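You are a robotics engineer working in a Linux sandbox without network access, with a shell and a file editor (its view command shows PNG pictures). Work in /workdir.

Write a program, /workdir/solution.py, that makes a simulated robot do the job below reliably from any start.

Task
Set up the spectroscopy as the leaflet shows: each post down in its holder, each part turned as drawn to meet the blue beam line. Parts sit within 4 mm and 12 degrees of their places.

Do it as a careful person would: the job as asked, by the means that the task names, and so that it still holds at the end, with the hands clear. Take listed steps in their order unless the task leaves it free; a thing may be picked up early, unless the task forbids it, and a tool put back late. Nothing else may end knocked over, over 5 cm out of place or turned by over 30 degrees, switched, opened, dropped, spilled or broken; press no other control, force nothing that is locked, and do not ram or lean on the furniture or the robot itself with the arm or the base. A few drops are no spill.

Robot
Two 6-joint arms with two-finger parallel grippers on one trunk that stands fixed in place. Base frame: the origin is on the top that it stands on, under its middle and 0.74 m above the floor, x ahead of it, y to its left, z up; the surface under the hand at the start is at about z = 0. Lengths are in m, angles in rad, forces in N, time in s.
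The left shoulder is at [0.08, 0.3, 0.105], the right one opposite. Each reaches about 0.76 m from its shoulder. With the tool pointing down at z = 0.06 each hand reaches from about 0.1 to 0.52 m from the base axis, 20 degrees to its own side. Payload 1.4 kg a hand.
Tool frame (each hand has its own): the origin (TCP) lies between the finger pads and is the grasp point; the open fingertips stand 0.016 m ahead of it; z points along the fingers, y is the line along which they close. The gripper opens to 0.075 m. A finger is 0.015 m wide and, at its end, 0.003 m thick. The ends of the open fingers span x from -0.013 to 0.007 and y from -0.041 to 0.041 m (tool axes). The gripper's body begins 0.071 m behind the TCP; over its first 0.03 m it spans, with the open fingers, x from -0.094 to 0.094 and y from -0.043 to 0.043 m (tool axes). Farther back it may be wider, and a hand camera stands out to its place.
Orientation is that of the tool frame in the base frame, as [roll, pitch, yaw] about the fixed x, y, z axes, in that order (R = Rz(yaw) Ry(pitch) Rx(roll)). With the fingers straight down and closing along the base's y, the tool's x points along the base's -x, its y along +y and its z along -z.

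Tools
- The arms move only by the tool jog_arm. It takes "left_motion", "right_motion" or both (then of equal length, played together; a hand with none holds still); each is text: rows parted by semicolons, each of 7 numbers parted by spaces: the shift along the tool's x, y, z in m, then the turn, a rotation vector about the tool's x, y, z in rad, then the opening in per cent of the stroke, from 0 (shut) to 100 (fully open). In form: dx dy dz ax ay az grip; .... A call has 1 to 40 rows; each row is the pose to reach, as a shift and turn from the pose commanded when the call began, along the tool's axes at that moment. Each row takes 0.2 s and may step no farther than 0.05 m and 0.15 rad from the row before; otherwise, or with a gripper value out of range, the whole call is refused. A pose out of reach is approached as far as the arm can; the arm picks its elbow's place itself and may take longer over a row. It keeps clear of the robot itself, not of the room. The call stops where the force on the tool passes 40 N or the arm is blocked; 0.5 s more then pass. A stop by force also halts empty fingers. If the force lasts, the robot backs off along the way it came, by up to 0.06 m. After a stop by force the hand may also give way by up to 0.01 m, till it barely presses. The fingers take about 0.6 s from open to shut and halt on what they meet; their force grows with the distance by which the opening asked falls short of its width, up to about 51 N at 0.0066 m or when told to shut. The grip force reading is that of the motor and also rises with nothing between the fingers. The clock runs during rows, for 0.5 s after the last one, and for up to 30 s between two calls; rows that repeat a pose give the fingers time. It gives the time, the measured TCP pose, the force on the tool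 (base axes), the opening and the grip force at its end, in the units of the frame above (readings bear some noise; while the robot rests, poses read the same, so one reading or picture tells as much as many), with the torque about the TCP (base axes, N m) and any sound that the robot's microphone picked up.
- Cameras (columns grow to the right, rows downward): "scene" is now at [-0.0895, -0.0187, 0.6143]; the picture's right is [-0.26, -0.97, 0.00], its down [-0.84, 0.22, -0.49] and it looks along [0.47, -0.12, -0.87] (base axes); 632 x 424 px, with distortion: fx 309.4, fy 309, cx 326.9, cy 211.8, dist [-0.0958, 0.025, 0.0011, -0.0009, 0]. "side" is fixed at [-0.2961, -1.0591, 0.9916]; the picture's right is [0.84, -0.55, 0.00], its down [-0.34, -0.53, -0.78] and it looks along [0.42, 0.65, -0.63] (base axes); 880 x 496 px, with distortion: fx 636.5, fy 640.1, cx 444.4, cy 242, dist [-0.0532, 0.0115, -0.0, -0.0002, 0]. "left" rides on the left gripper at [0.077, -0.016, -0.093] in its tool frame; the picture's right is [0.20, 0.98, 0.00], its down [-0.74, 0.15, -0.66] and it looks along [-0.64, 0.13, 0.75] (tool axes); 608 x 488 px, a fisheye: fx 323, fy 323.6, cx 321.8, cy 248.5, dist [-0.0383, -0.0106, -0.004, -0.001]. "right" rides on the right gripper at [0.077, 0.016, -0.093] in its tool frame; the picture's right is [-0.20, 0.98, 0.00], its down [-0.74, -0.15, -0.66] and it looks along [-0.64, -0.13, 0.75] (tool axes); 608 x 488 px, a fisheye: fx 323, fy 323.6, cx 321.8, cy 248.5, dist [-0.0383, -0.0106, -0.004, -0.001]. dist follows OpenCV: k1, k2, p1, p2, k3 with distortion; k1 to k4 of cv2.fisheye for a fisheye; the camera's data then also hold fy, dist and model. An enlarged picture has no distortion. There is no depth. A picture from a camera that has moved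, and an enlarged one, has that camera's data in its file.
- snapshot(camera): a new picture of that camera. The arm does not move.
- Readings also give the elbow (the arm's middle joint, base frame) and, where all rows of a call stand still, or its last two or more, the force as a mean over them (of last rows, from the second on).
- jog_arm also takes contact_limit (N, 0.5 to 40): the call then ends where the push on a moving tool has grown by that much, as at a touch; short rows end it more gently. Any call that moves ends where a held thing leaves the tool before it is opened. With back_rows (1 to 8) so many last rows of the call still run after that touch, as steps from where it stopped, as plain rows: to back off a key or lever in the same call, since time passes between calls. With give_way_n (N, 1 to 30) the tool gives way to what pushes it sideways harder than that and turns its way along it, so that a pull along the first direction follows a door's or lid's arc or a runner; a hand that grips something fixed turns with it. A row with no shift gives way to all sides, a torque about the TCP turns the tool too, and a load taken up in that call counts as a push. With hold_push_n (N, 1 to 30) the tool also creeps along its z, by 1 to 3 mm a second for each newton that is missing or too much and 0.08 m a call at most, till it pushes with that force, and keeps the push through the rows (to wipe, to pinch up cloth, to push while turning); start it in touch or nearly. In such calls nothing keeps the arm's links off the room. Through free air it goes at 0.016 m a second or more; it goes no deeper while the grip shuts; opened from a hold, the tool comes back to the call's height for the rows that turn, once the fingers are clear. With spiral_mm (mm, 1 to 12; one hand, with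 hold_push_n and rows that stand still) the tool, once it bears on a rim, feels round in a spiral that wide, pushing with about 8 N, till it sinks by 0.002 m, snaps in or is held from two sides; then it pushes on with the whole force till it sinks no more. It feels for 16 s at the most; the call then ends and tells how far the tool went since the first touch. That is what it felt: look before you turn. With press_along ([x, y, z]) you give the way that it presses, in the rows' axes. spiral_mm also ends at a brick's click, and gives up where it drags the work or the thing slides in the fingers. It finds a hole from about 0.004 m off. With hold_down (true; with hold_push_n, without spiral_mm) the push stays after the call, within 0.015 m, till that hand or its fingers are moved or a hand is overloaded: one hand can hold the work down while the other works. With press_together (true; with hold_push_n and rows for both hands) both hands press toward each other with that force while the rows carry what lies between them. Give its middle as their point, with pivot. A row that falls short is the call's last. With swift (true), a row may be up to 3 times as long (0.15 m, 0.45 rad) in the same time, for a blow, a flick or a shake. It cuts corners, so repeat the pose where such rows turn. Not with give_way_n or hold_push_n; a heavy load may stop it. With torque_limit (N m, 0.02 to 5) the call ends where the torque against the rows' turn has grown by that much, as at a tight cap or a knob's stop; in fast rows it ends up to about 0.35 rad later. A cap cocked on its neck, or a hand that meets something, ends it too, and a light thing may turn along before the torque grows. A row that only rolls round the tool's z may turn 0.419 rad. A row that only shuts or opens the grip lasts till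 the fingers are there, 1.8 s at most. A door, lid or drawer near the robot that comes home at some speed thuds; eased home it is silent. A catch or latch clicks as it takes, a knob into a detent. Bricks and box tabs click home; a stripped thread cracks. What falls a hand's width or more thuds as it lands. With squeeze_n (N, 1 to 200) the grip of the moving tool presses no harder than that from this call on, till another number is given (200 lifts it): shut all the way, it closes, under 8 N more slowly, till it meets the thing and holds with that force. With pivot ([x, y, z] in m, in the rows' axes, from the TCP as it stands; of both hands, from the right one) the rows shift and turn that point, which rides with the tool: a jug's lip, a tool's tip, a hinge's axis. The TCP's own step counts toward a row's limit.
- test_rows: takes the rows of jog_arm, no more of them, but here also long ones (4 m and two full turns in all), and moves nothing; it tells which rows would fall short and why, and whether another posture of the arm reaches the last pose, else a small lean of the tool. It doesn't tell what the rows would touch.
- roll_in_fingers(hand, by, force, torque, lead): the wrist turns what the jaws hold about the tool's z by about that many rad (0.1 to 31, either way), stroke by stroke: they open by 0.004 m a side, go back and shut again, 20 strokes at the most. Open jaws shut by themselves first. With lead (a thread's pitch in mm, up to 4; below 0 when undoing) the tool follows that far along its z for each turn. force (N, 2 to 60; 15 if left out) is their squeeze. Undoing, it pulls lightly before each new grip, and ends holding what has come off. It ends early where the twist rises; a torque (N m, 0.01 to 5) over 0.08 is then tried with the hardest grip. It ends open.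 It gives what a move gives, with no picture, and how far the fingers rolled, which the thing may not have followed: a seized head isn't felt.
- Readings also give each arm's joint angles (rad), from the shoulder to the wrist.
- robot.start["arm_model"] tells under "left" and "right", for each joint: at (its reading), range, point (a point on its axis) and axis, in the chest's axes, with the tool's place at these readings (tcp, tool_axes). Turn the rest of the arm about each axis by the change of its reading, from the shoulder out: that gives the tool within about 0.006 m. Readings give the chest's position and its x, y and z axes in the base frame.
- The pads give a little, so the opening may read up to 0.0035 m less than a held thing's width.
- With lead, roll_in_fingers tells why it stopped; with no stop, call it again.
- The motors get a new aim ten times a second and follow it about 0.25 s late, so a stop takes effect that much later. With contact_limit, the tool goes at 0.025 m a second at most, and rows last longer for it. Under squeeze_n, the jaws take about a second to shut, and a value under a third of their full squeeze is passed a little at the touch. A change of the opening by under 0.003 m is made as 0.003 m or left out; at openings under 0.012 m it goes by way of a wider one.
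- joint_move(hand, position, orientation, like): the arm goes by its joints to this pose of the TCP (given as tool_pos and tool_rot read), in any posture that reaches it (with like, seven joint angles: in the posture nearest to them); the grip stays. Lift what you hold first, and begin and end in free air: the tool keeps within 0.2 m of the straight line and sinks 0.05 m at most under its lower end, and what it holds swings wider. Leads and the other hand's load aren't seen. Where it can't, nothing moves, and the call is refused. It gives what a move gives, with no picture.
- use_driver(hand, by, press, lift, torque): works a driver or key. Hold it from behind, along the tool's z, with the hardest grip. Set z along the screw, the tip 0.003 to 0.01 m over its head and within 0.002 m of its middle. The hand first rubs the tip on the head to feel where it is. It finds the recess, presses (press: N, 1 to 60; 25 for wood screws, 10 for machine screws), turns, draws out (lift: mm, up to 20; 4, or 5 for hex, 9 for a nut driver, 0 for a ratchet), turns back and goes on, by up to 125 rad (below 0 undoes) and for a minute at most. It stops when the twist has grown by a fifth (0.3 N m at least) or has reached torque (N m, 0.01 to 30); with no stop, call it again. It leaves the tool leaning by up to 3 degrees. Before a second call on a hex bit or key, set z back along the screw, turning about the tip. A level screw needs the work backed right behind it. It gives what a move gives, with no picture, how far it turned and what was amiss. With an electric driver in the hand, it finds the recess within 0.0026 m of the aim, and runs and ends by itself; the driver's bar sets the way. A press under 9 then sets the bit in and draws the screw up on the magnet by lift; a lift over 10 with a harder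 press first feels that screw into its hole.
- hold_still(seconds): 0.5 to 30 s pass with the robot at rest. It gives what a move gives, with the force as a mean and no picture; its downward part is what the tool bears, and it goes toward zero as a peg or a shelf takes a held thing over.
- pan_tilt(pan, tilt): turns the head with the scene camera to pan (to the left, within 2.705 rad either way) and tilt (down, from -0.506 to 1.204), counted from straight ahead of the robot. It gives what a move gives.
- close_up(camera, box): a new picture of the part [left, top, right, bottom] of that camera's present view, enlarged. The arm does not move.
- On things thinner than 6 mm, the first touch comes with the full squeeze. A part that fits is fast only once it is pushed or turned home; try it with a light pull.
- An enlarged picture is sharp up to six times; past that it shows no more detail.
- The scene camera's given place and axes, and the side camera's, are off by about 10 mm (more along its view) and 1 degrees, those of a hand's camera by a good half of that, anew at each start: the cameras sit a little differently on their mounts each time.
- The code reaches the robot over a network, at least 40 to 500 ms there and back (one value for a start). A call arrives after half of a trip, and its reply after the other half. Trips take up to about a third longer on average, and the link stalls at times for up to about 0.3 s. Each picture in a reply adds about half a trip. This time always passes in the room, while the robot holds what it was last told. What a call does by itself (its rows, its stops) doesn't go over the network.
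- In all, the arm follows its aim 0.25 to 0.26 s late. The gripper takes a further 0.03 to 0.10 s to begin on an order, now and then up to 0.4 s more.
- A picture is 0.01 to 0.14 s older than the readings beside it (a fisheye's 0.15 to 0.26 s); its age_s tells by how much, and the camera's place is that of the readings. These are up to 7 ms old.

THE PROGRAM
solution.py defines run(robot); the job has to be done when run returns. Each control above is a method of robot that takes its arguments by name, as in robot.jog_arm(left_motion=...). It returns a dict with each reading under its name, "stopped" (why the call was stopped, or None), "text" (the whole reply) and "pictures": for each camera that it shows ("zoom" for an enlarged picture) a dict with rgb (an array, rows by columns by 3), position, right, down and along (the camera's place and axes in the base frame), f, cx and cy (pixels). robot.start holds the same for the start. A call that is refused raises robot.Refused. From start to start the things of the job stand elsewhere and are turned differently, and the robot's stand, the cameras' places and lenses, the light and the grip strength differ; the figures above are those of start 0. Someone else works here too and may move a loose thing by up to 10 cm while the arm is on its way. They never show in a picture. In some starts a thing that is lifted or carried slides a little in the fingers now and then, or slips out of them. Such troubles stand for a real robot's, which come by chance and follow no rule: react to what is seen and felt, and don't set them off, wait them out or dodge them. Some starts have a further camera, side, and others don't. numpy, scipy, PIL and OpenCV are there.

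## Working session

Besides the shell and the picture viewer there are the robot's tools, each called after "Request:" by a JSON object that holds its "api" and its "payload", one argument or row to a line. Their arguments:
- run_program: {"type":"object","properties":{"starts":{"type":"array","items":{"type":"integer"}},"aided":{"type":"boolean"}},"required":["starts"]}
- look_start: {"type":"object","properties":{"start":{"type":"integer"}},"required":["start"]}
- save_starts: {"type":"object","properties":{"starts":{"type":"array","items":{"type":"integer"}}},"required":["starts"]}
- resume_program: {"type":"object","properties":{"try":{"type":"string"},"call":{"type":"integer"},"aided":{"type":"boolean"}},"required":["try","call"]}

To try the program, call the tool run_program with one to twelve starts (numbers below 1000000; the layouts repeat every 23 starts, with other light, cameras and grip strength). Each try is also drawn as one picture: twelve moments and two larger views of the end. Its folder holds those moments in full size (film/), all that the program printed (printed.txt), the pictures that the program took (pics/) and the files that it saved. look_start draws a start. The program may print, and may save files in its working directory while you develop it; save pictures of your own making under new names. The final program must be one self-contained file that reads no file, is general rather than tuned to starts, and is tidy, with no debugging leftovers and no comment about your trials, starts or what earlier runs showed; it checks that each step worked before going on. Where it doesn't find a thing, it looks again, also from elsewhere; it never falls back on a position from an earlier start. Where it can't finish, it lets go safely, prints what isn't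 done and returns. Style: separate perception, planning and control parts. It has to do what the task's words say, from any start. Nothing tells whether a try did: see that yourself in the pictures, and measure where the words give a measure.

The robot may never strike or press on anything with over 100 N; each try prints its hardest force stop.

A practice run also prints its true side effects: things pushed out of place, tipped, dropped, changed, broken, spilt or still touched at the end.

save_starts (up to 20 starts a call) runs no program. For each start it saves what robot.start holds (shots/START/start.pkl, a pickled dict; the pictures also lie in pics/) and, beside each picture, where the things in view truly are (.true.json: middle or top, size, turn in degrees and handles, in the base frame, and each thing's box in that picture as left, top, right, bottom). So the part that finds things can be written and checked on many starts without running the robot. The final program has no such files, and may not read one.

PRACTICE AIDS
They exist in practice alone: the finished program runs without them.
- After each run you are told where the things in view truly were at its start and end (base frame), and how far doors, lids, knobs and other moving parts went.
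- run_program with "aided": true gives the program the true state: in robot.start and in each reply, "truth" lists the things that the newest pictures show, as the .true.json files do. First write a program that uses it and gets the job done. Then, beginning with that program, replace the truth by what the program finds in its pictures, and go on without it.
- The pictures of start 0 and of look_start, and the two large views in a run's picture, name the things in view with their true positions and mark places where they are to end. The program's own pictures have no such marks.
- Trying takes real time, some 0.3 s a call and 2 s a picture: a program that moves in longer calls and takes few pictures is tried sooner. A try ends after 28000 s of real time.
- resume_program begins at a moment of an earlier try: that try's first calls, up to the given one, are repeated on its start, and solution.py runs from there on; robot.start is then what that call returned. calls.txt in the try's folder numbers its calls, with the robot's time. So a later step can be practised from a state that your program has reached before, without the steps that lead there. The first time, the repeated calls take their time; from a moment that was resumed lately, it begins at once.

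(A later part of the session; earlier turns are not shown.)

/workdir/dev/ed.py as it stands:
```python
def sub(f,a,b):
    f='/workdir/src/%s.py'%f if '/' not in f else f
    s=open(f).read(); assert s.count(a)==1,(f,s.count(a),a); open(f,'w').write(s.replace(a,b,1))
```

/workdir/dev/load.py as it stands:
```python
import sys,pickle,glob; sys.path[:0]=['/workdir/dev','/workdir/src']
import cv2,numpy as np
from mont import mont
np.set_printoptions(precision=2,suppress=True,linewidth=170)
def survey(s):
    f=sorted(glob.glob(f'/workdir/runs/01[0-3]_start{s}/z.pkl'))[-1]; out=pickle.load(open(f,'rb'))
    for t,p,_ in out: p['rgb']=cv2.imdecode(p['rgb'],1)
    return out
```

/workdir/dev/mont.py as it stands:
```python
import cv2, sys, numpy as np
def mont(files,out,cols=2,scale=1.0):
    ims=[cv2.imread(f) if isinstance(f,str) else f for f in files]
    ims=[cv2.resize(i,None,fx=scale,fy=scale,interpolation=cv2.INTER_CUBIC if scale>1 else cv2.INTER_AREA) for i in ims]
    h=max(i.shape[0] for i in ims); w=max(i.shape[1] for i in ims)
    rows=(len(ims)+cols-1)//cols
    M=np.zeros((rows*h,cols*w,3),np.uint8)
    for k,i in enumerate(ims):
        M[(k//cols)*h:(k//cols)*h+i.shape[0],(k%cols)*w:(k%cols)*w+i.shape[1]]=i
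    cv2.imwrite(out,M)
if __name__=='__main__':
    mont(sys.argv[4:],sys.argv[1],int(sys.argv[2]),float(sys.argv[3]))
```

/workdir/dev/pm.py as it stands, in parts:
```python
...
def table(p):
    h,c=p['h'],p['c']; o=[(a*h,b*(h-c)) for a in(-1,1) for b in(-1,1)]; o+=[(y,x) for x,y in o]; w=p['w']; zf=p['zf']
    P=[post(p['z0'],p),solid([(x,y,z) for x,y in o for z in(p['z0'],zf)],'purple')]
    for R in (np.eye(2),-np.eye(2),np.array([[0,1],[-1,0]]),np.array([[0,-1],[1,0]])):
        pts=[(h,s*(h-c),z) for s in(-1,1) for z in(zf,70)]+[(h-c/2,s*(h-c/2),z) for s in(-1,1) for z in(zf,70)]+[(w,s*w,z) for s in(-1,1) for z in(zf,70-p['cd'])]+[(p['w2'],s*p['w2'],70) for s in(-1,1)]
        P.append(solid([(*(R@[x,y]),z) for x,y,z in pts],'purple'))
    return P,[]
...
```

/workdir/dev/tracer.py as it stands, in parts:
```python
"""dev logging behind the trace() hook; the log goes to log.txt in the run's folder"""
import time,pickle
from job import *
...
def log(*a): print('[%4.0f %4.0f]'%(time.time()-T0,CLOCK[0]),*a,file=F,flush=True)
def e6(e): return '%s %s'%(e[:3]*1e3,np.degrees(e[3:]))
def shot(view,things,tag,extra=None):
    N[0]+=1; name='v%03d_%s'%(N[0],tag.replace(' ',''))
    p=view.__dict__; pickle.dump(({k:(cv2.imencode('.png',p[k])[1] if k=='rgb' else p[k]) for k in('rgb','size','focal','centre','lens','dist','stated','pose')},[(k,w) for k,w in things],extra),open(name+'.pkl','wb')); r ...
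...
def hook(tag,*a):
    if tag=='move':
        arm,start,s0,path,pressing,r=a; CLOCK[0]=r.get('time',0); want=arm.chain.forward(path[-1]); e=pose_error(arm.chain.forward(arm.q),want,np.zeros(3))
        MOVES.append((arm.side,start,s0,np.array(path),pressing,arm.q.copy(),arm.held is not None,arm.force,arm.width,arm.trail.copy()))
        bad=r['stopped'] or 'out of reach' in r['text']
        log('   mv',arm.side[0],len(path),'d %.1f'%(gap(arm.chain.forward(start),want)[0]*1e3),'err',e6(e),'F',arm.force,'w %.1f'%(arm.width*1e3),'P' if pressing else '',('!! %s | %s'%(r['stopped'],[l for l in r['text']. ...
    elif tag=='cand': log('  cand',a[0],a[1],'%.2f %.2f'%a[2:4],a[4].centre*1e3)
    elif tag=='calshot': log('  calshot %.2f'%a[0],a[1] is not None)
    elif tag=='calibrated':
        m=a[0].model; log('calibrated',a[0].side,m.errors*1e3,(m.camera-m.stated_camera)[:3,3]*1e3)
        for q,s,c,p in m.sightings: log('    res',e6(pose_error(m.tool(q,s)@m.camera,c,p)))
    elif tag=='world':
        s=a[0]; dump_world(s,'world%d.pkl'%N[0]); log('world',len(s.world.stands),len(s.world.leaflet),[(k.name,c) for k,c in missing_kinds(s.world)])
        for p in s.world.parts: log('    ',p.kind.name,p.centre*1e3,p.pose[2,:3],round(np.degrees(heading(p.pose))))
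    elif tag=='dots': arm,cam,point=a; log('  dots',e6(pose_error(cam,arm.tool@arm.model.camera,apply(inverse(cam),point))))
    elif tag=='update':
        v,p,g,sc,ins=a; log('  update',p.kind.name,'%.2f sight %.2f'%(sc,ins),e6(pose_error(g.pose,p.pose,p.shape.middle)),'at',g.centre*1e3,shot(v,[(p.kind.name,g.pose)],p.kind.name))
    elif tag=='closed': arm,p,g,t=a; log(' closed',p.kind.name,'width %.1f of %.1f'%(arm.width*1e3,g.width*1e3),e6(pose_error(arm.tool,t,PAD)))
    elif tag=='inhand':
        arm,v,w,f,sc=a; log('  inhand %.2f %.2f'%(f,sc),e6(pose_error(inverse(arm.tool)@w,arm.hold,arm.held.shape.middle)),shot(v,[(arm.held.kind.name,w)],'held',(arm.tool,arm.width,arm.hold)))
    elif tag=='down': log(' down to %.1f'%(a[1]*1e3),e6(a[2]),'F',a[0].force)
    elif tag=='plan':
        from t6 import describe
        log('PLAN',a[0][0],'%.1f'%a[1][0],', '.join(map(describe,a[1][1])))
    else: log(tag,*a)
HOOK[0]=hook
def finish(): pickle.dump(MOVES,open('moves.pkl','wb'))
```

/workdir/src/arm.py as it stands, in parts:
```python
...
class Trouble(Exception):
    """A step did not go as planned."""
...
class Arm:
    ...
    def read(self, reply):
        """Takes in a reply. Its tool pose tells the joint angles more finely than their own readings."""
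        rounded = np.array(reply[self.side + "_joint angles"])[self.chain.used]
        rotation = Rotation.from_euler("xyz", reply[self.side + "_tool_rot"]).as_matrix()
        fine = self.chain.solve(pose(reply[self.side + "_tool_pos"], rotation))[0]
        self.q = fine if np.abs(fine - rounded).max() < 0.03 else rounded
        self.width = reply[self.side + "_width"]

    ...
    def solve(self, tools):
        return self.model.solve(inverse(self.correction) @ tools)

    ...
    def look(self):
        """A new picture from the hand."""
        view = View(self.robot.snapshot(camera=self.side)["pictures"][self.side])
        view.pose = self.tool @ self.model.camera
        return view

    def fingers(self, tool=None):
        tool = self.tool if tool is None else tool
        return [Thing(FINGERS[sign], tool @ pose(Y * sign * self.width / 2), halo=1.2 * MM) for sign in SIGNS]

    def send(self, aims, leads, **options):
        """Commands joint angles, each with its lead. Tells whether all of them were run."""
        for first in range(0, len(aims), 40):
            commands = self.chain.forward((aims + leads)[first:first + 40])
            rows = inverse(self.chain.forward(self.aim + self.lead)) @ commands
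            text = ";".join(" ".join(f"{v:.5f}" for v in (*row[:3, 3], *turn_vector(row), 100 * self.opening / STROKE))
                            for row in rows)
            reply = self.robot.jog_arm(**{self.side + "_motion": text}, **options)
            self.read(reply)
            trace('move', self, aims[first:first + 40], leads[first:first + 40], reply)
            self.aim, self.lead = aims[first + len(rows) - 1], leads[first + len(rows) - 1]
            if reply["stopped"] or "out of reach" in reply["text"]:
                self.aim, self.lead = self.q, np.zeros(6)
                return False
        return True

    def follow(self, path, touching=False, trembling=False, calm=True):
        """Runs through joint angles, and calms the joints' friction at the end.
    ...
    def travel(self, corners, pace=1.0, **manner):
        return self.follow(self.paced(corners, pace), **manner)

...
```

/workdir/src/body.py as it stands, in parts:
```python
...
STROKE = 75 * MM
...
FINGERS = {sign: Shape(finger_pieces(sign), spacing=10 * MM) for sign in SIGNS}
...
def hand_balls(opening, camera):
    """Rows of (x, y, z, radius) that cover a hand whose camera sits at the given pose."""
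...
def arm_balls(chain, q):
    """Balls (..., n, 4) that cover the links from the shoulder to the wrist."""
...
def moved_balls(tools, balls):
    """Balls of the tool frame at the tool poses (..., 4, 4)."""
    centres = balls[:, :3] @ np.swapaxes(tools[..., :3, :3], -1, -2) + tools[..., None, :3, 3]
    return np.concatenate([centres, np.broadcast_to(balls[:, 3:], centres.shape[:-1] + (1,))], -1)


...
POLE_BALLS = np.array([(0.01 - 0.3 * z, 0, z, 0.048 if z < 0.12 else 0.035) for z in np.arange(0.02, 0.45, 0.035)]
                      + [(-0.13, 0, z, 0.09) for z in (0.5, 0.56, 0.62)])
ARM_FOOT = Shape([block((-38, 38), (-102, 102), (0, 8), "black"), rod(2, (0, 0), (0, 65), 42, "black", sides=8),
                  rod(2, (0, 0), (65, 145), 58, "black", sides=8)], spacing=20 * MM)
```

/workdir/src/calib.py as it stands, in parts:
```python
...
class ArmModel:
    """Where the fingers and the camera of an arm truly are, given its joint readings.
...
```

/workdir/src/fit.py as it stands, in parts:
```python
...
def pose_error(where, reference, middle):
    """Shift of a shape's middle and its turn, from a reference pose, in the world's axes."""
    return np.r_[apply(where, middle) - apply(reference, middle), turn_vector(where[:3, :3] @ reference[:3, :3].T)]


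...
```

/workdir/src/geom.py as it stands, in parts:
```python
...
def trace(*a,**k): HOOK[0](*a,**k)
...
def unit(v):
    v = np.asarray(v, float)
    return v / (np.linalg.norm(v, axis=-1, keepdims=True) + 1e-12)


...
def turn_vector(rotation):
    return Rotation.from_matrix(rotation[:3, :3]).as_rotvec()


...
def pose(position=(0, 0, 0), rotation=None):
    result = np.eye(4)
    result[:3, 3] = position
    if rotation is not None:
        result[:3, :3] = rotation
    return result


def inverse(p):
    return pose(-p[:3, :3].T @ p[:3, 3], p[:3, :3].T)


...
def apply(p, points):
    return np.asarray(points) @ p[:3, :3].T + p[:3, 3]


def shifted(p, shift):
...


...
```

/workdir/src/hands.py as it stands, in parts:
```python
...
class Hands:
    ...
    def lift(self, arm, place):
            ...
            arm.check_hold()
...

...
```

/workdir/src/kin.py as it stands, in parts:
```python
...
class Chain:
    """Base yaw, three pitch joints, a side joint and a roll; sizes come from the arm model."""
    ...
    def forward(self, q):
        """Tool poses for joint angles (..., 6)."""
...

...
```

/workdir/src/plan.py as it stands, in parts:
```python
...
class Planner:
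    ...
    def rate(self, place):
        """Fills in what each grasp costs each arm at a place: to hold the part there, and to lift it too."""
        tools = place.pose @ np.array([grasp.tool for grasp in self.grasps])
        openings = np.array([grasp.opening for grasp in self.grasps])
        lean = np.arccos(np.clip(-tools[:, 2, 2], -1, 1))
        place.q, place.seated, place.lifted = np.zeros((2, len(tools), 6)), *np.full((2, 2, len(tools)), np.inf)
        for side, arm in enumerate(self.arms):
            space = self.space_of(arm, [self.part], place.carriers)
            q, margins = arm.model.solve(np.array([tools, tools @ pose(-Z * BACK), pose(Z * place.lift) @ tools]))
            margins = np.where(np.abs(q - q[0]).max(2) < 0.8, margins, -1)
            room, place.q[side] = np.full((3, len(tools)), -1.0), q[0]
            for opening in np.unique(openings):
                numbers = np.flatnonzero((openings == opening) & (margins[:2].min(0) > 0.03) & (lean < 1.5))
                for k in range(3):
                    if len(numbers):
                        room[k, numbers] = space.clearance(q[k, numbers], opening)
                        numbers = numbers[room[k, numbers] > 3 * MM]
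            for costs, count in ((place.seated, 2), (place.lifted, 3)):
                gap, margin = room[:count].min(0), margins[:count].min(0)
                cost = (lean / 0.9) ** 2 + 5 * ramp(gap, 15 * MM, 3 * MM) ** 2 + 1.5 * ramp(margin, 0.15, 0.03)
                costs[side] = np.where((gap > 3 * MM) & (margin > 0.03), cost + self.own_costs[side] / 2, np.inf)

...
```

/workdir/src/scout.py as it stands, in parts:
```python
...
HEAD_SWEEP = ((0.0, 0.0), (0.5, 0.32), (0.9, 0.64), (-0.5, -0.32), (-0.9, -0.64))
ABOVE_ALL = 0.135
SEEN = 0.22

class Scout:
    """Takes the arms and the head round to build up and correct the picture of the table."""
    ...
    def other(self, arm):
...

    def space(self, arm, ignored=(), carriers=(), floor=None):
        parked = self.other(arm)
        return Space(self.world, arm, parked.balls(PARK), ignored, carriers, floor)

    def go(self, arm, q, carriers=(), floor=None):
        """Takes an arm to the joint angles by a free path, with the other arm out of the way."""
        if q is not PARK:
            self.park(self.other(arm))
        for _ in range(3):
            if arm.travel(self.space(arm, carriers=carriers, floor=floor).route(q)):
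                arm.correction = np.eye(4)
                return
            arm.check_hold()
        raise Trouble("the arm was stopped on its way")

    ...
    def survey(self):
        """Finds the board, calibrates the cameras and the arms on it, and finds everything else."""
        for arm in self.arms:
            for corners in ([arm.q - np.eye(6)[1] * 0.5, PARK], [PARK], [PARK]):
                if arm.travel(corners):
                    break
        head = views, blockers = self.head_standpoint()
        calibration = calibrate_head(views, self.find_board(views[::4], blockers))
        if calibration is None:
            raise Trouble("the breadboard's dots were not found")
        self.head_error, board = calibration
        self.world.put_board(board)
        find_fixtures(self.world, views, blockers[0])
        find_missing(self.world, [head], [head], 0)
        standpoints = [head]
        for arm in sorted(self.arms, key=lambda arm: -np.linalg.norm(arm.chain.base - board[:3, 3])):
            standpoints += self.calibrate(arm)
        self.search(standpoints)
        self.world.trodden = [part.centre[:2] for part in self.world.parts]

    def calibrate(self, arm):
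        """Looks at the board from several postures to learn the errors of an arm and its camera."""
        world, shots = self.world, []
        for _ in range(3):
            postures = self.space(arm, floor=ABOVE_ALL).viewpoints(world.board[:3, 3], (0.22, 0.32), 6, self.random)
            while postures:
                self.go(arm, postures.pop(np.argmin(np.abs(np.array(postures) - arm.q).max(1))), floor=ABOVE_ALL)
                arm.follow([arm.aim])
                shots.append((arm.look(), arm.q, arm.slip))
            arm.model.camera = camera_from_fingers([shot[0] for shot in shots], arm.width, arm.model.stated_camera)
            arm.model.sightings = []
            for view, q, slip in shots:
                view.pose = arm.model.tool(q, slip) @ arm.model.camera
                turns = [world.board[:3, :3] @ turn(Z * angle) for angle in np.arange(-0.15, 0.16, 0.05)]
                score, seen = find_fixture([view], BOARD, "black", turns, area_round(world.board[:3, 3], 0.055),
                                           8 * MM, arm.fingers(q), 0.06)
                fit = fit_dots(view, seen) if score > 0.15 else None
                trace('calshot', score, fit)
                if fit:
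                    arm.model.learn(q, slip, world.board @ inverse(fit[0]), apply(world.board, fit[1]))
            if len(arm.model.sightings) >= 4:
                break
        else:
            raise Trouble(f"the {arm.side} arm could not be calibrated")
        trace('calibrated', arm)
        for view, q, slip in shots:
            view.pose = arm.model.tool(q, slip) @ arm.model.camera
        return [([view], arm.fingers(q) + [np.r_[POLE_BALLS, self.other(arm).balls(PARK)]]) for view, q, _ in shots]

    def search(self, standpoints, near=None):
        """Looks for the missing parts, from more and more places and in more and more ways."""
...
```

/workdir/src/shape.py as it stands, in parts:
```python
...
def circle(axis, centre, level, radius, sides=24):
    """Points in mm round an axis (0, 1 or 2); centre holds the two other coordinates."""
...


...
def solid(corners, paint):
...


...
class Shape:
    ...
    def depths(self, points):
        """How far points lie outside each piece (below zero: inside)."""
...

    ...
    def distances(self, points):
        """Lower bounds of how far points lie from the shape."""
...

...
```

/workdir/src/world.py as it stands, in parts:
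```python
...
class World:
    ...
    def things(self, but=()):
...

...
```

```bash
cd /workdir/dev; export OMP_NUM_THREADS=1; cat > an_body.py <<'E'
from load import *
from space import *
import re,collections
L,am,ch,q2,w0=pickle.load(open('../runs/015_start3/z.pkl','rb'))
c=Chain(am['left'],np.array(ch)); c2=Chain(am['right'],np.array(ch)); cam=ArmModel(c,1).camera
np.set_printoptions(precision=0)
def gaps(q,w):
    hb=hand_balls(w,cam); B=moved_balls(c.forward(q),hb); out={}
    for n,base in(('own',c.base),('other',c2.base)):
        for k,pn in enumerate(('plate','low','high')):
            g=np.array([ARM_FOOT.depths(B[:,:3]-base)[:,k]-B[:,3]])[0]; out[n+pn]=g
    d=lambda O:(np.linalg.norm(B[:,None,:3]-O[:,:3],axis=2)-B[:,3:]-O[:,3]).min(1)
    out['pole']=d(POLE_BALLS); out['links']=d(arm_balls(c,q)[:10]); out['olinks']=d(arm_balls(c2,q2))
    return out,hb,B
def region(b): return 'finger' if b[3]==0 else 'camera' if b[0]>.012 else 'slide' if b[3]==.014 else 'palm' if b[3]==.017 else 'motor'
if __name__=='__main__':
  R=collections.defaultdict(list)
  for site,path,w,t in L:
    m=re.search(r'\(row (\d+): ([^;]*)',t)
    if m and (int(m[1])<16 or 'meet' not in m[2]): R['early',m[2][:40],''].append(0); continue
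    q=path[int(m[1])-1] if m else path[-1]; g,hb,B=gaps(q,w); k=min(g,key=lambda k:g[k].min()); i=g[k].argmin()
    R[k,region(hb[i]),m[2][19:] if m else 'FREE'].append(g[k][i]*1e3)
  for k in sorted(R): print(k,len(R[k]),np.percentile(R[k],[0,10,50,90,100]))
E
python3 an_body.py
```

```text
('early', 'joint 4 at its end (1 is at the shoulder', '') 3 [0. 0. 0. 0. 0.]
('early', 'joint 5 at its end (1 is at the shoulder', '') 1 [0. 0. 0. 0. 0.]
('early', 'joint 6 at its end (1 is at the shoulder', '') 1 [0. 0. 0. 0. 0.]
('early', 'the arm would meet the other arm', '') 2 [0. 0. 0. 0. 0.]
('early', "the arm would meet the robot's body", '') 17 [0. 0. 0. 0. 0.]
('links', 'camera', 'FREE') 4 [-11. -11.  -8.  -5.  -5.]
('links', 'camera', "the robot's body") 31 [-18. -16. -11.   0.  18.]
('olinks', 'camera', 'FREE') 2 [-10.  -8.  -3.   3.   4.]
('olinks', 'camera', 'the other arm') 3 [-16. -15. -12.  10.  16.]
('olinks', 'camera', "the robot's body") 1 [6. 6. 6. 6. 6.]
('olinks', 'palm', 'the other arm') 2 [-4. -3. -1.  1.  2.]
('olinks', 'slide', 'the other arm') 2 [-3. -3. -1.  0.  1.]
('olinks', 'slide', "the robot's body") 1 [12. 12. 12. 12. 12.]
('otherhigh', 'camera', 'FREE') 8 [-19. -18.  -6.   1.   4.]
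('otherhigh', 'camera', 'the other arm') 4 [-23. -22. -20. -12.  -9.]
('otherhigh', 'camera', "the robot's body") 4 [-11.  -9.  -4.  26.  39.]
('otherhigh', 'finger', 'FREE') 10 [ 1.  3.  7. 52. 65.]
('otherhigh', 'finger', 'the other arm') 32 [-14.  -9.   1.  20.  35.]
('otherhigh', 'finger', "the robot's body") 21 [-10.  -1.  13.  28.  36.]
('otherhigh', 'palm', 'FREE') 1 [-4. -4. -4. -4. -4.]
('otherhigh', 'palm', 'the other arm') 9 [-4.  0.  5. 17. 27.]
('otherhigh', 'palm', "the robot's body") 3 [18. 18. 19. 20. 20.]
('otherhigh', 'slide', 'FREE') 1 [-5. -5. -5. -5. -5.]
('otherhigh', 'slide', 'the other arm') 7 [-8. -1. 10. 21. 22.]
('otherhigh', 'slide', "the robot's body") 9 [-6. -1. 11. 34. 35.]
('otherplate', 'camera', "the robot's body") 2 [ 2.  3.  8. 12. 13.]
('otherplate', 'finger', 'FREE') 9 [-4.  8. 26. 35. 45.]
('otherplate', 'finger', "the robot's body") 10 [ 9. 16. 27. 43. 43.]
('otherplate', 'palm', 'the other arm') 1 [20. 20. 20. 20. 20.]
('otherplate', 'slide', "the robot's body") 2 [16. 16. 18. 20. 20.]
('ownhigh', 'camera', 'FREE') 16 [-22. -17.  -0.  15.  26.]
('ownhigh', 'camera', "the robot's body") 30 [-20. -16.  -6.   7.  21.]
('ownhigh', 'finger', "the robot's body") 16 [-8. -5.  8. 15. 27.]
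('ownhigh', 'motor', "the robot's body") 3 [ 8.  8.  8. 18. 20.]
('ownhigh', 'palm', 'FREE') 1 [4. 4. 4. 4. 4.]
('ownhigh', 'palm', "the robot's body") 6 [15. 15. 18. 21. 22.]
('ownhigh', 'slide', 'FREE') 2 [ 3.  5. 14. 22. 25.]
('ownhigh', 'slide', "the robot's body") 24 [-6. -4.  6. 23. 30.]
('ownplate', 'camera', 'FREE') 1 [16. 16. 16. 16. 16.]
('ownplate', 'finger', "the robot's body") 1 [21. 21. 21. 21. 21.]
('ownplate', 'slide', 'FREE') 1 [46. 46. 46. 46. 46.]
('pole', 'camera', 'FREE') 18 [-24. -15.  -3.   6.  48.]
('pole', 'camera', "the robot's body") 23 [-30. -28. -11.  12.  15.]
('pole', 'finger', 'FREE') 12 [-7. -6.  6. 26. 63.]
('pole', 'finger', "the robot's body") 32 [-18. -12.  -2.  13.  24.]
('pole', 'motor', 'FREE') 1 [-3. -3. -3. -3. -3.]
('pole', 'motor', "the robot's body") 4 [-12.  -8.   3.   5.   6.]
('pole', 'palm', "the robot's body") 17 [-8. -7.  6. 16. 28.]
('pole', 'slide', 'FREE') 6 [ 3.  4.  7. 26. 26.]
('pole', 'slide', "the robot's body") 33 [-23. -11.  -5.   9.  13.]
```

```bash
cd /workdir/dev; export OMP_NUM_THREADS=1; cat > an_body2.py <<'E'
from an_body import *
P=[];H=[]
for site,path,w,t in L:
    m=re.search(r'\(row (\d+): ([^;]*)',t); n=int(m[1])-1 if m else len(path)
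    if n<16: continue
    hb=hand_balls(w,cam); hb=hb[hb[:,3]==0]; P.append(moved_balls(c.forward(path[14:n]),hb).reshape(-1,4))
    if m and 'meet' in m[2]: H.append((moved_balls(c.forward(path[n]),hb),'other' in m[2]))
P=np.concatenate(P); ims=[]
for z0,z1 in((0,.03),(.03,.06),(.06,.1),(.1,.15)):
    im=np.full((330,1250,3),255,np.uint8); px=lambda p:np.c_[625-p[:,1]*1250,220-p[:,0]*1250].astype(int)
    for B,o in H:
        for p in px(B[(B[:,2]>z0)&(B[:,2]<z1)]): cv2.circle(im,tuple(p.tolist()),1,(255,0,255) if o else (0,0,255),-1)
    for p in px(P[(P[:,2]>z0)&(P[:,2]<z1)]): cv2.circle(im,tuple(p.tolist()),1,(0,160,0),-1)
    for y in(.3,-.3):
        for r in(.042,.058): cv2.circle(im,tuple(px(np.array([[.06,y]]))[0].tolist()),int(r*1250),(0,0,0),1)
        a,b=px(np.array([[.098,y+.102],[.022,y-.102]])); cv2.rectangle(im,a.tolist(),b.tolist(),(0,0,0),1)
    cv2.circle(im,tuple(px(np.array([[.01-.3*(z0+z1)/2,0]]))[0].tolist()),60,(0,0,0),1); ims.append(im[:310])
mont(ims,'../pics/a.png',1)
E
python3 an_body2.py
```

```text
(no output)
```

View /workdir/pics/a.png

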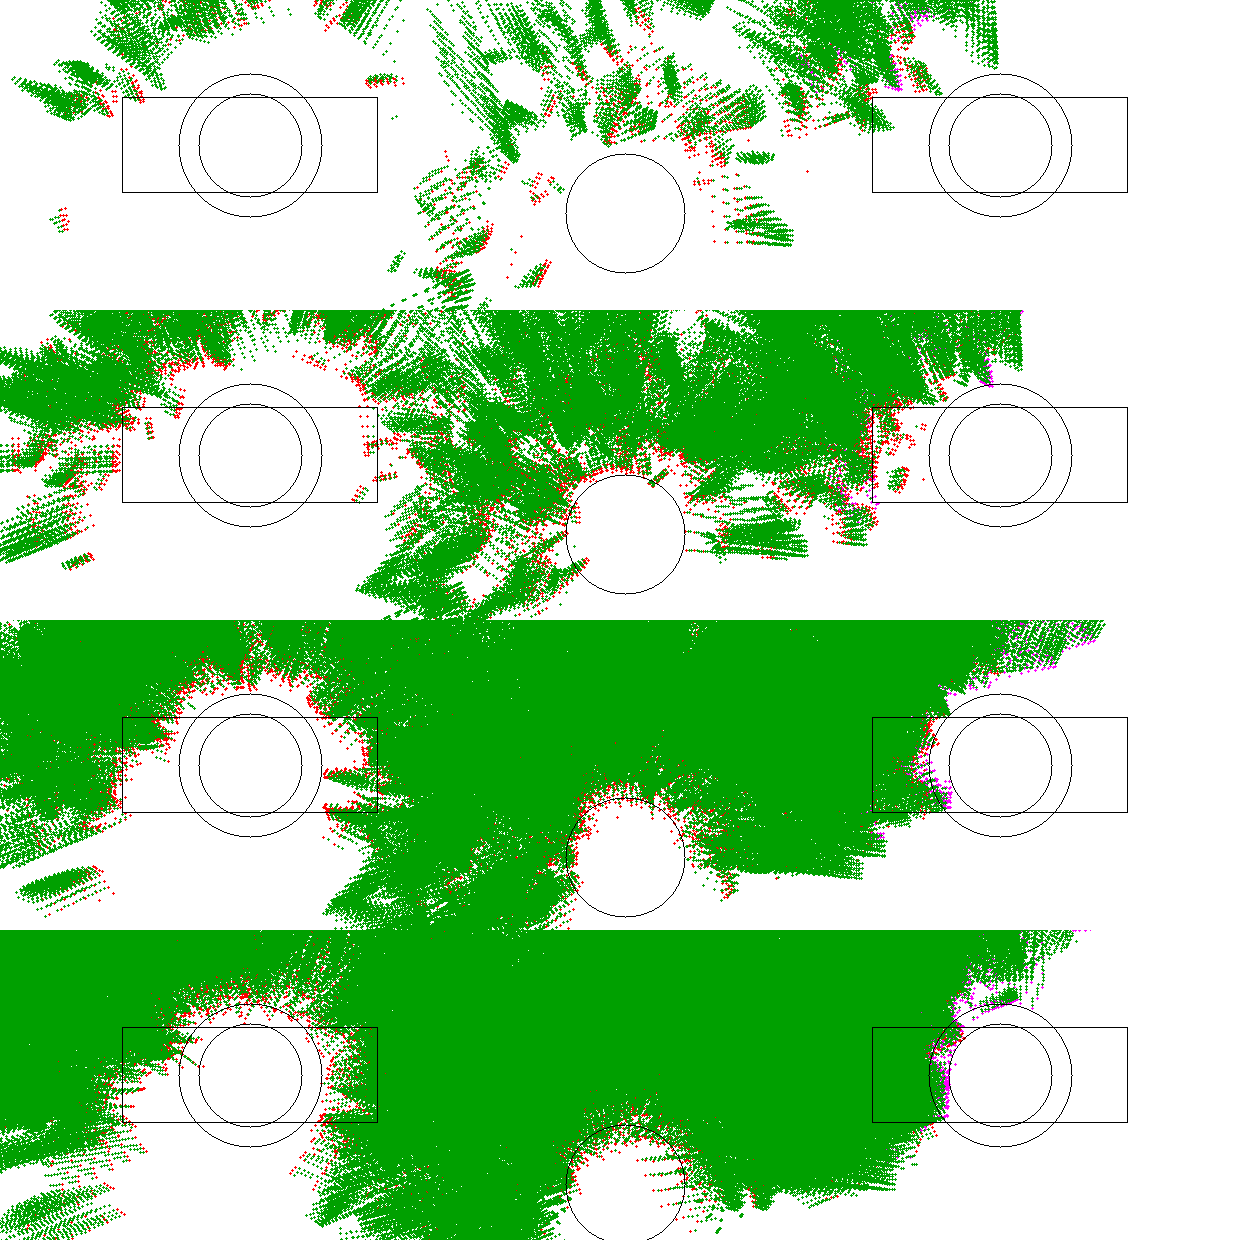

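```bash
cd /workdir/dev; export OMP_NUM_THREADS=1; cat > an_body3.py <<'E'
from an_body import *
FOOT=Shape([solid(np.r_[ARM_FOOT.pieces[0][0],ARM_FOOT.pieces[1][0]]/MM,'black')],spacing=.02)
rows=[]
for site,path,w,t in L:
    m=re.search(r'\(row (\d+): ([^;]*)',t); n=int(m[1])-1 if m else len(path)
    if n<16 or (m and 'meet' not in m[2]): continue
    for q,hit in ((path[n-1],0),)+(((path[n],1),) if m else ()):
        g,hb,B=gaps(q,w); cam_=(hb[:,0]>.012); fin=hb[:,3]==0; G={}
        G['hull']=np.minimum(*[FOOT.depths(B[:,:3]-b)[:,0]-B[:,3] for b in(c.base,c2.base)]); G['high']=np.minimum(g['ownhigh'],g['otherhigh']); G['pole']=g['pole']; G['links']=np.minimum(g['links'],g['olinks'])
        rows.append([hit]+[G[k][s].min() for k in G for s in(fin,cam_,~fin&~cam_)])
rows=np.array(rows); names=[a+' '+b for a in G for b in('finger','camera','body')]
free=rows[rows[:,0]==0,1:]*1e3; hit=rows[rows[:,0]==1,1:]*1e3; lim=np.percentile(free,1.5,axis=0)
for n,f in zip(names,free.T): print(n,np.percentile(f,[0,1,3,6,10]))
print('hit slack',np.percentile((hit-lim).min(1),[10,25,50,75,90,97,100]))
k=(hit-lim).argmin(1)
for i,n in enumerate(names):
    if (k==i).any(): print(n,(k==i).sum(),np.percentile(hit[k==i,i],[10,50,90,100]))
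E
python3 an_body3.py
```

```text
hull finger [-6.  9. 13. 20. 26.]
hull camera [ 5. 12. 27. 44. 58.]
hull body [21. 27. 36. 45. 55.]
high finger [-10.  -6.  -1.   2.   6.]
high camera [-22. -18. -13.  -5.   0.]
high body [-5. -3.  3.  5. 10.]
pole finger [-14.  -9.  -4.   2.   9.]
pole camera [-29. -23. -10.  -3.  14.]
pole body [-18.  -8.  -3.  -1.   5.]
links finger [ 4.  8. 14. 18. 23.]
links camera [-14. -12. -10.  -7.  -2.]
links body [-0.  8. 13. 18. 24.]
hit slack [-5. -1.  5. 13. 20. 27. 40.]
hull finger 40 [ 8. 23. 37. 50.]
hull camera 8 [ 3. 14. 29. 31.]
hull body 19 [22. 33. 51. 52.]
high finger 30 [-8.  4. 15. 35.]
high camera 16 [-18. -10.   5.  21.]
high body 50 [-4.  8. 17. 21.]
pole finger 30 [-12.  -2.  13.  24.]
pole camera 17 [-29. -15.  -8.   6.]
pole body 58 [-9. -0. 13. 28.]
links finger 15 [ 2. 12. 22. 23.]
links camera 38 [-16. -11.  -3.  18.]
links body 12 [-3.  6. 11. 12.]
```

```bash
cd /workdir; df -h . | tail -1; rm -f dev/found.pkl; export OMP_NUM_THREADS=1; cat > src/space.py <<'E'
from arm import *
#--
# ======================================================================
# Planning, part 1: free space and paths
# ======================================================================

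PARK = np.array([0, -0.8, 1.85, 0.55, 1.57, -1.3])
ROOMY = 25 * MM
ABOVE_ALL = 0.13


class Space:
    """What one arm has to keep clear of, with the other arm parked."""

    def __init__(self, world, arm, other, ignored=(), carriers=()):
        self.arm, self.carriers, self.feet = arm, carriers, [arm.chain.base, other.chain.base]
        self.things = world.things(but=[*ignored, arm.held, *world.feet])
        self.others = np.r_[POLE_BALLS, other.balls(PARK)]
        places = np.array([thing.centre for thing in world.parts + world.stands] + [(0.52, 0, 0)])
        self.low = np.array([-0.45, min(-0.52, places[:, 1].min() - 0.19)])
        self.high = np.array([max(0.66, places[:, 0].max() + 0.07), max(0.52, places[:, 1].max() + 0.19)])

    def room(self, balls):
        """Clearance, up to ROOMY, of each set of balls (sets, balls, 4). Gaps to what bears a part count more."""
        centres, radii = balls[..., :3].reshape(-1, 3), balls[..., 3].ravel()
        room = np.minimum(centres[:, :2] - self.low, self.high - centres[:, :2]).min(1) + ROOMY / 2
        room = np.minimum(np.minimum(room - radii, 2.5 * (centres[:, 2] - radii)), ROOMY)
        squares, low, high = (centres ** 2).sum(1), centres.min(0) - radii.max(), centres.max(0) + radii.max()
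        for thing in self.things:
            centre, reach = thing.centre, thing.shape.radius + ROOMY
            if np.all((centre + reach > low) & (centre - reach < high)):
                near = np.flatnonzero(squares - 2 * centres @ centre + centre @ centre < (reach + radii) ** 2)
                gaps = thing.shape.distances(apply(inverse(thing.pose), centres[near])) - radii[near]
                room[near] = np.minimum(room[near], gaps * (4 if thing in self.carriers else 1))
        return room.reshape(balls.shape[:2]).min(1)

    def gaps(self, q, opening, load=None):
        """At joint angles (n, 6): the gaps to things, to the robot itself and to the table's top.

        A load is given as points in the tool frame."""
        balls = hand_balls(opening, self.arm.model.camera)
        outer = np.r_[balls[balls[:, 3] > 0], balls[balls[:, 3] == 0][::9]]
        if load is not None:
            load = np.c_[load, np.full(len(load), 1.5 * MM)]
            balls, outer = np.r_[balls, load], np.r_[outer, load[:18]]
        tools = self.arm.correction @ self.arm.model.tool(q)
        hand, outer, links = moved_balls(tools, balls), moved_balls(tools, outer), arm_balls(self.arm.chain, q)
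        own = [ball_gaps(np.concatenate([outer, links], 1), self.others), ball_gaps(outer, links[:, :6]) + 5 * MM]
        own += [(FOOT_HULL.depths(outer[..., :3] - foot).min(-1) - outer[..., 3]).min(1) for foot in self.feet]
        return np.array([np.minimum(self.room(hand), self.room(links)), np.min(own, axis=0),
                         (hand[..., 2] - hand[..., 3]).min(1)])

    def clearance(self, q, opening, load=None):
        return self.gaps(q, opening, load)[:2].min(0)

    def raised(self, q, height):
        """Joint angles with the arm swung up at the shoulder."""
        reach = np.linalg.norm((self.arm.chain.forward(q)[:3, 3] - self.arm.chain.base)[:2])
        return q - np.eye(6)[1] * height / max(reach, 0.25)

    def hoisted(self, q, height, outward=0.0):
        """Joint angles with the wrist higher, the hand leaning no more than it has to."""
        chain, tool = self.arm.chain, self.arm.chain.forward(q)
        shift = Z * height + outward * unit((tool[:3, 3] - chain.base) * (1, 1, 0))
        return np.clip(chain.solve(shifted(tool, shift))[0], chain.limits[:, 0] + 0.06, chain.limits[:, 1] - 0.06)

    def detours(self, start, goal, random):
        """Lists of joint angles to go by, the short and plain ones first."""
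        heights = (0, 0.05), (0.05, 0), (0.05, 0.05), (0.04, 0.1), (0.1, 0.04), (0.1, 0.1), (0.15, 0.15), (0.22, 0.22)
        plain = [[]] + [[lift(start, a), lift(goal, b)] for lift in (self.raised, self.hoisted) for a, b in heights]
        yield from sorted(plain, key=lambda vias: np.abs(np.diff([start, *vias, goal], axis=0)).max(1).sum())
        limits, model = self.arm.chain.limits, self.arm.model
        for k in range(160):
            ends = []
            for q in (start, goal):
                height, backed = random.uniform(0.02, 0.2), model.solve(model.tool(q) @ pose(-Z * random.uniform(0, 0.07)))
                ends.append([backed[0]] * int(backed[1] > 0.03 and k % 3 == 0))
                q = ends[-1][0] if ends[-1] else q
                ends[-1].append(self.hoisted(q, height, random.normal() * 0.05) if random.random() < 0.6
                                else self.raised(q, height))
            middle = ((ends[0][-1] + ends[1][-1]) / 2 if k % 2 else PARK) + random.normal(size=6) * 0.35
            yield ends[0] + [np.clip(middle, limits[:, 0] + 0.1, limits[:, 1] - 0.1)] * (k % 4 != 0) + ends[1][::-1]

    def route(self, goal, random):
        """Corners of a free path to the given joint angles, above all loose parts except near its ends."""
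        arm = self.arm
        load = None if arm.held is None else apply(arm.hold, arm.held.shape.hull_points)
        opening, ends = max(arm.opening, arm.width), np.array([arm.aim, goal])
        end_gaps, end_places = self.gaps(ends, opening, load), arm.model.tool(ends)[:, None, :3, 3]
        best, best_lack = None, np.inf
        for number, vias in enumerate(self.detours(*ends, random)):
            corners = np.array([arm.aim, *vias, goal])
            path = np.concatenate([np.linspace(a, b, int(np.abs(b - a).max() / 0.04) + 4)
                                   for a, b in zip(corners, corners[1:])])
            tools = arm.model.tool(path)
            margins = arm.model.solve(tools)[1]
            if margins.min() < min(0.04, *margins[[0, -1]]) - 0.005:
                continue
            away = tools[:, :3, 3] - end_places
            far, aside = np.linalg.norm(away, axis=2), np.linalg.norm(away[..., :2], axis=2)
            wanted = (end_gaps[..., None] - MM + np.array([0.15 * far, 0.15 * far, 0.9 * aside - 0.01])).min(1)
            lacks = np.minimum(wanted, [[18 * MM], [30 * MM], [ABOVE_ALL]]) - self.gaps(path, opening, load)
            lack = (lacks.max(1) * (1, 0.5, 0.12)).max()
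            if lack < best_lack and (lack > 10 * MM or arm.permits(path)):
                best, best_lack = corners[1:], lack
            if best_lack <= (0.5 * MM if number < 16 else 4 * MM):
                break
        trace('route', number, best_lack)
        if best_lack > 10 * MM:
            raise Trouble("no free path")
        return best

    def viewpoints(self, target, distances, count, random):
        """Joint angles, far apart, from which the hand's camera sees a point of the table."""
        arm, size = self.arm, 6000
        chain, offset = arm.chain, target - arm.chain.base
        q = random.uniform((-0.8, -0.7, 0.5, 1.9, 0.95, -1.9), (0.8, 1.1, 2.4, 3.4, 2.2, 1.9), (size, 6))
        q[:, 0] += chain.sense * np.arctan2(offset[1], max(offset[0], 0.1))
        q[:, 3] -= q[:, 1] + q[:, 2]
        tools = arm.model.tool(q)
        cameras = tools @ arm.model.camera
        sight = target - cameras[:, :3, 3]
        distance, local = np.linalg.norm(sight, axis=1), (unit(sight)[:, None] @ cameras[:, :3, :3])[:, 0]
        cost = (np.linalg.norm(local - (0, -0.2, 0.98), axis=1) * 2 + unit(sight)[:, 2]
                + 8 * np.abs(distance - np.clip(distance, *distances)))
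        cost[arm.model.solve(tools)[1] < 0.1] = np.inf
        order = np.argsort(cost)[:600]
        order = order[np.all(self.gaps(q[order], STROKE).T > (20 * MM, 35 * MM, ABOVE_ALL + 0.02), axis=1)][:60]
        chosen = list(order[:1])
        while 0 < len(chosen) < min(count, len(order)):
            apart = np.linalg.norm((q[order, None] - q[chosen]) * (2, 1.5, 1.5, 1.5, 1.5, 0.5), axis=2).min(1)
            chosen.append(order[np.argmax(apart - cost[order])])
        return list(q[chosen])


def ball_gaps(balls, others):
    """Least gap between each set of balls (sets, n, 4) and other balls, one set of them or one for each."""
    a, b = balls[..., :3], others[..., :3]
    squares = (a * a).sum(-1)[..., None] + (b * b).sum(-1)[..., None, :] - 2 * a @ np.swapaxes(b, -1, -2)
    return (np.sqrt(np.abs(squares)) - balls[:, :, None, 3] - others[..., None, :, 3]).min((1, 2))
E
python3 - <<'E'
import sys; sys.path[:0]=['dev','src']
from ed import sub
s=open('src/body.py').read()
open('src/body.py','w').write(s+'''FOOT_HULL = Shape([(np.r_[ARM_FOOT.pieces[0][0], ARM_FOOT.pieces[1][0]], "black"), ARM_FOOT.pieces[2]], spacing=20 * MM)
''')
sub('arm','''    def send(self, aims, leads, **options):
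        """Commands joint angles, each with its lead. Tells whether all of them were run."""
        for first in range(0, len(aims), 40):
            commands = self.chain.forward((aims + leads)[first:first + 40])
            rows = inverse(self.chain.forward(self.aim + self.lead)) @ commands
            text = ";".join(" ".join(f"{v:.5f}" for v in (*row[:3, 3], *turn_vector(row), 100 * self.opening / STROKE))
                            for row in rows)
            reply = self.robot.jog_arm(**{self.side + "_motion": text}, **options)
            self.read(reply)
            trace('move', self, aims[first:first + 40], leads[first:first + 40], reply)
            self.aim, self.lead = aims[first + len(rows) - 1], leads[first + len(rows) - 1]
''','''    def motion(self, path, opening):
        """The argument that gives the robot a path of joint angles as rows."""
        rows = inverse(self.chain.forward(self.aim + self.lead)) @ self.chain.forward(path)
        return {self.side + "_motion": ";".join(
            " ".join(f"{v:.5f}" for v in (*row[:3, 3], *turn_vector(row), 100 * opening / STROKE)) for row in rows)}

    def permits(self, path, opening=None):
        """Whether the robot itself finds a path in reach and clear of its body."""
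        path = path[np.linspace(0, len(path) - 1, min(len(path), 40)).round().astype(int)]
        try:
            reply = self.robot.test_rows(**self.motion(path, self.opening if opening is None else opening))
        except self.robot.Refused:
            return True
        trace('permits', reply["text"])
        return "fall short" not in reply["text"]

    def send(self, aims, leads, **options):
        """Commands joint angles, each with its lead. Tells whether all of them were run."""
        for first in range(0, len(aims), 40):
            some_aims, some_leads = aims[first:first + 40], leads[first:first + 40]
            reply = self.robot.jog_arm(**self.motion(some_aims + some_leads, self.opening), **options)
            self.read(reply)
            trace('move', self, some_aims, some_leads, reply)
            self.aim, self.lead = some_aims[-1], some_leads[-1]
''')
sub('scout','ABOVE_ALL = 0.135\n','')
sub('scout','''    def space(self, arm, ignored=(), carriers=(), floor=None):
        parked = self.other(arm)
        return Space(self.world, arm, parked.balls(PARK), ignored, carriers, floor)

    def go(self, arm, q, carriers=(), floor=None):''','''    def space(self, arm, ignored=(), carriers=()):
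        return Space(self.world, arm, self.other(arm), ignored, carriers)

    def go(self, arm, q, carriers=()):''')
sub('scout','''            if arm.travel(self.space(arm, carriers=carriers, floor=floor).route(q)):''','''            if arm.travel(self.space(arm, carriers=carriers).route(q, self.random), calm=q is not PARK):''')
sub('scout','if arm.travel(corners):','if arm.travel(corners, calm=False):')
s=open('src/scout.py').read().replace(', floor=ABOVE_ALL','').replace('''                arm.follow([arm.aim])
                shots.append((arm.look(), arm.q, arm.slip))''','''                shots.append((arm.look(), arm.q))''').replace('q, slip','q').replace('arm.q, arm.slip','arm.q').replace('view, q, _ in','view, q in').replace('arm.fingers(q)','arm.fingers(arm.model.tool(q))')
open('src/scout.py','w').write(s)
sub('plan','''                    if len(numbers):
                        room[k, numbers] = space.clearance(q[k, numbers], opening)''','''                    if len(numbers):
                        room[k, numbers] = space.clearance(q[k, numbers], opening)''')
sub('dev/tracer.py','''        arm,start,s0,path,pressing,r=a; CLOCK[0]=r.get('time',0); want=arm.chain.forward(path[-1]); e=pose_error(arm.chain.forward(arm.q),want,np.zeros(3))
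        MOVES.append((arm.side,start,s0,np.array(path),pressing,arm.q.copy(),arm.held is not None,arm.force,arm.width,arm.trail.copy()))''','''        arm,path,leads,r=a; start=arm.aim; pressing=False; arm.force=np.array(r[arm.side+'_force']); CLOCK[0]=r.get('time',0); want=arm.chain.forward(path[-1]); e=pose_error(arm.chain.forward(arm.q),want,np.zeros(3))
        MOVES.append((arm.side,start,arm.lead,np.array(path),np.array(leads),arm.q.copy(),arm.held is not None,arm.force,arm.width))''')
sub('dev/tracer.py','''for q,s,c,p in m.sightings: log('    res',e6(pose_error(m.tool(q,s)@m.camera,c,p)))''','''log('    res',np.array([np.linalg.norm(pose_error(m.tool(q)@m.camera,c,p)[:3]) for q,c,p in m.sightings])*1e3)''')
sub('dev/tracer.py','''    else: log(tag,*a)''','''    elif tag=='permits':
        if 'short' in a[0]: log('   refused',a[0][a[0].index('('):][:90])
    elif tag=='route':
        if a[1]>.001 or a[0]>16: log('   route',a[0],'lack %.1f'%(a[1]*1e3))
    elif tag=='calshot_': pass
    else: log(tag,*a)''')
sub('dev/tracer.py','''        s=a[0]; dump_world''','''        s=a[0]
        if os.environ.get('STANDPOINTS'): pickle.dump([([packed(v) for v in vs],[b if not isinstance(b,Thing) else (1 if b.shape is FINGERS[1] else -1,b.pose) for b in bs]) for vs,bs in a[1]],open('standpoints.pkl','wb'))
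        dump_world''')
sub('dev/tracer.py','''def shot(''','''def packed(view): p=view.__dict__; return {k:(cv2.imencode('.png',p[k])[1] if k=='rgb' else p[k]) for k in('rgb','size','focal','centre','lens','dist','stated','pose')}
def shot(''')
sub('dev/tracer.py','import time,pickle','import time,pickle,os')
E
cat > dev/exp_survey.py <<'E'
import os; os.environ['OMP_NUM_THREADS']=os.environ['OPENBLAS_NUM_THREADS']='1'; os.environ['STANDPOINTS']='1'
import sys; sys.path[:0]=['/workdir/dev','/workdir/src']
import tracer, job, numpy as np
def run(robot):
    s=job.Scout(robot)
    try:
        s.survey()
        arm=max(s.arms,key=lambda a:np.abs(a.q-job.PARK).max()); q0=arm.q.copy(); lag=[]
        for sg in (1,-1,1):
            arm.travel([q0+sg*np.array([.06,-.04,-.04,.04,.06,.06])-np.eye(6)[1]*.1],calm=False); arm.send(arm.aim[None],arm.lead[None]); a=arm.q; c=arm.aim+arm.lead
            arm.aim,arm.lead=c,np.zeros(6); arm.follow([c]); tracer.log('LAG',(arm.q-a)*1e3*sg*(1,-1,-1,1,1,1))
    finally: tracer.finish()
E
cp dev/exp_survey.py solution.py; grep -n 'slip' src/*.py | cut -c1-140
```

```text
/dev/vda        252G  2.5G   79G   4% /
src/arm.py:164:            raise Lost(f"the {part.kind.name} slipped out of the fingers")
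```

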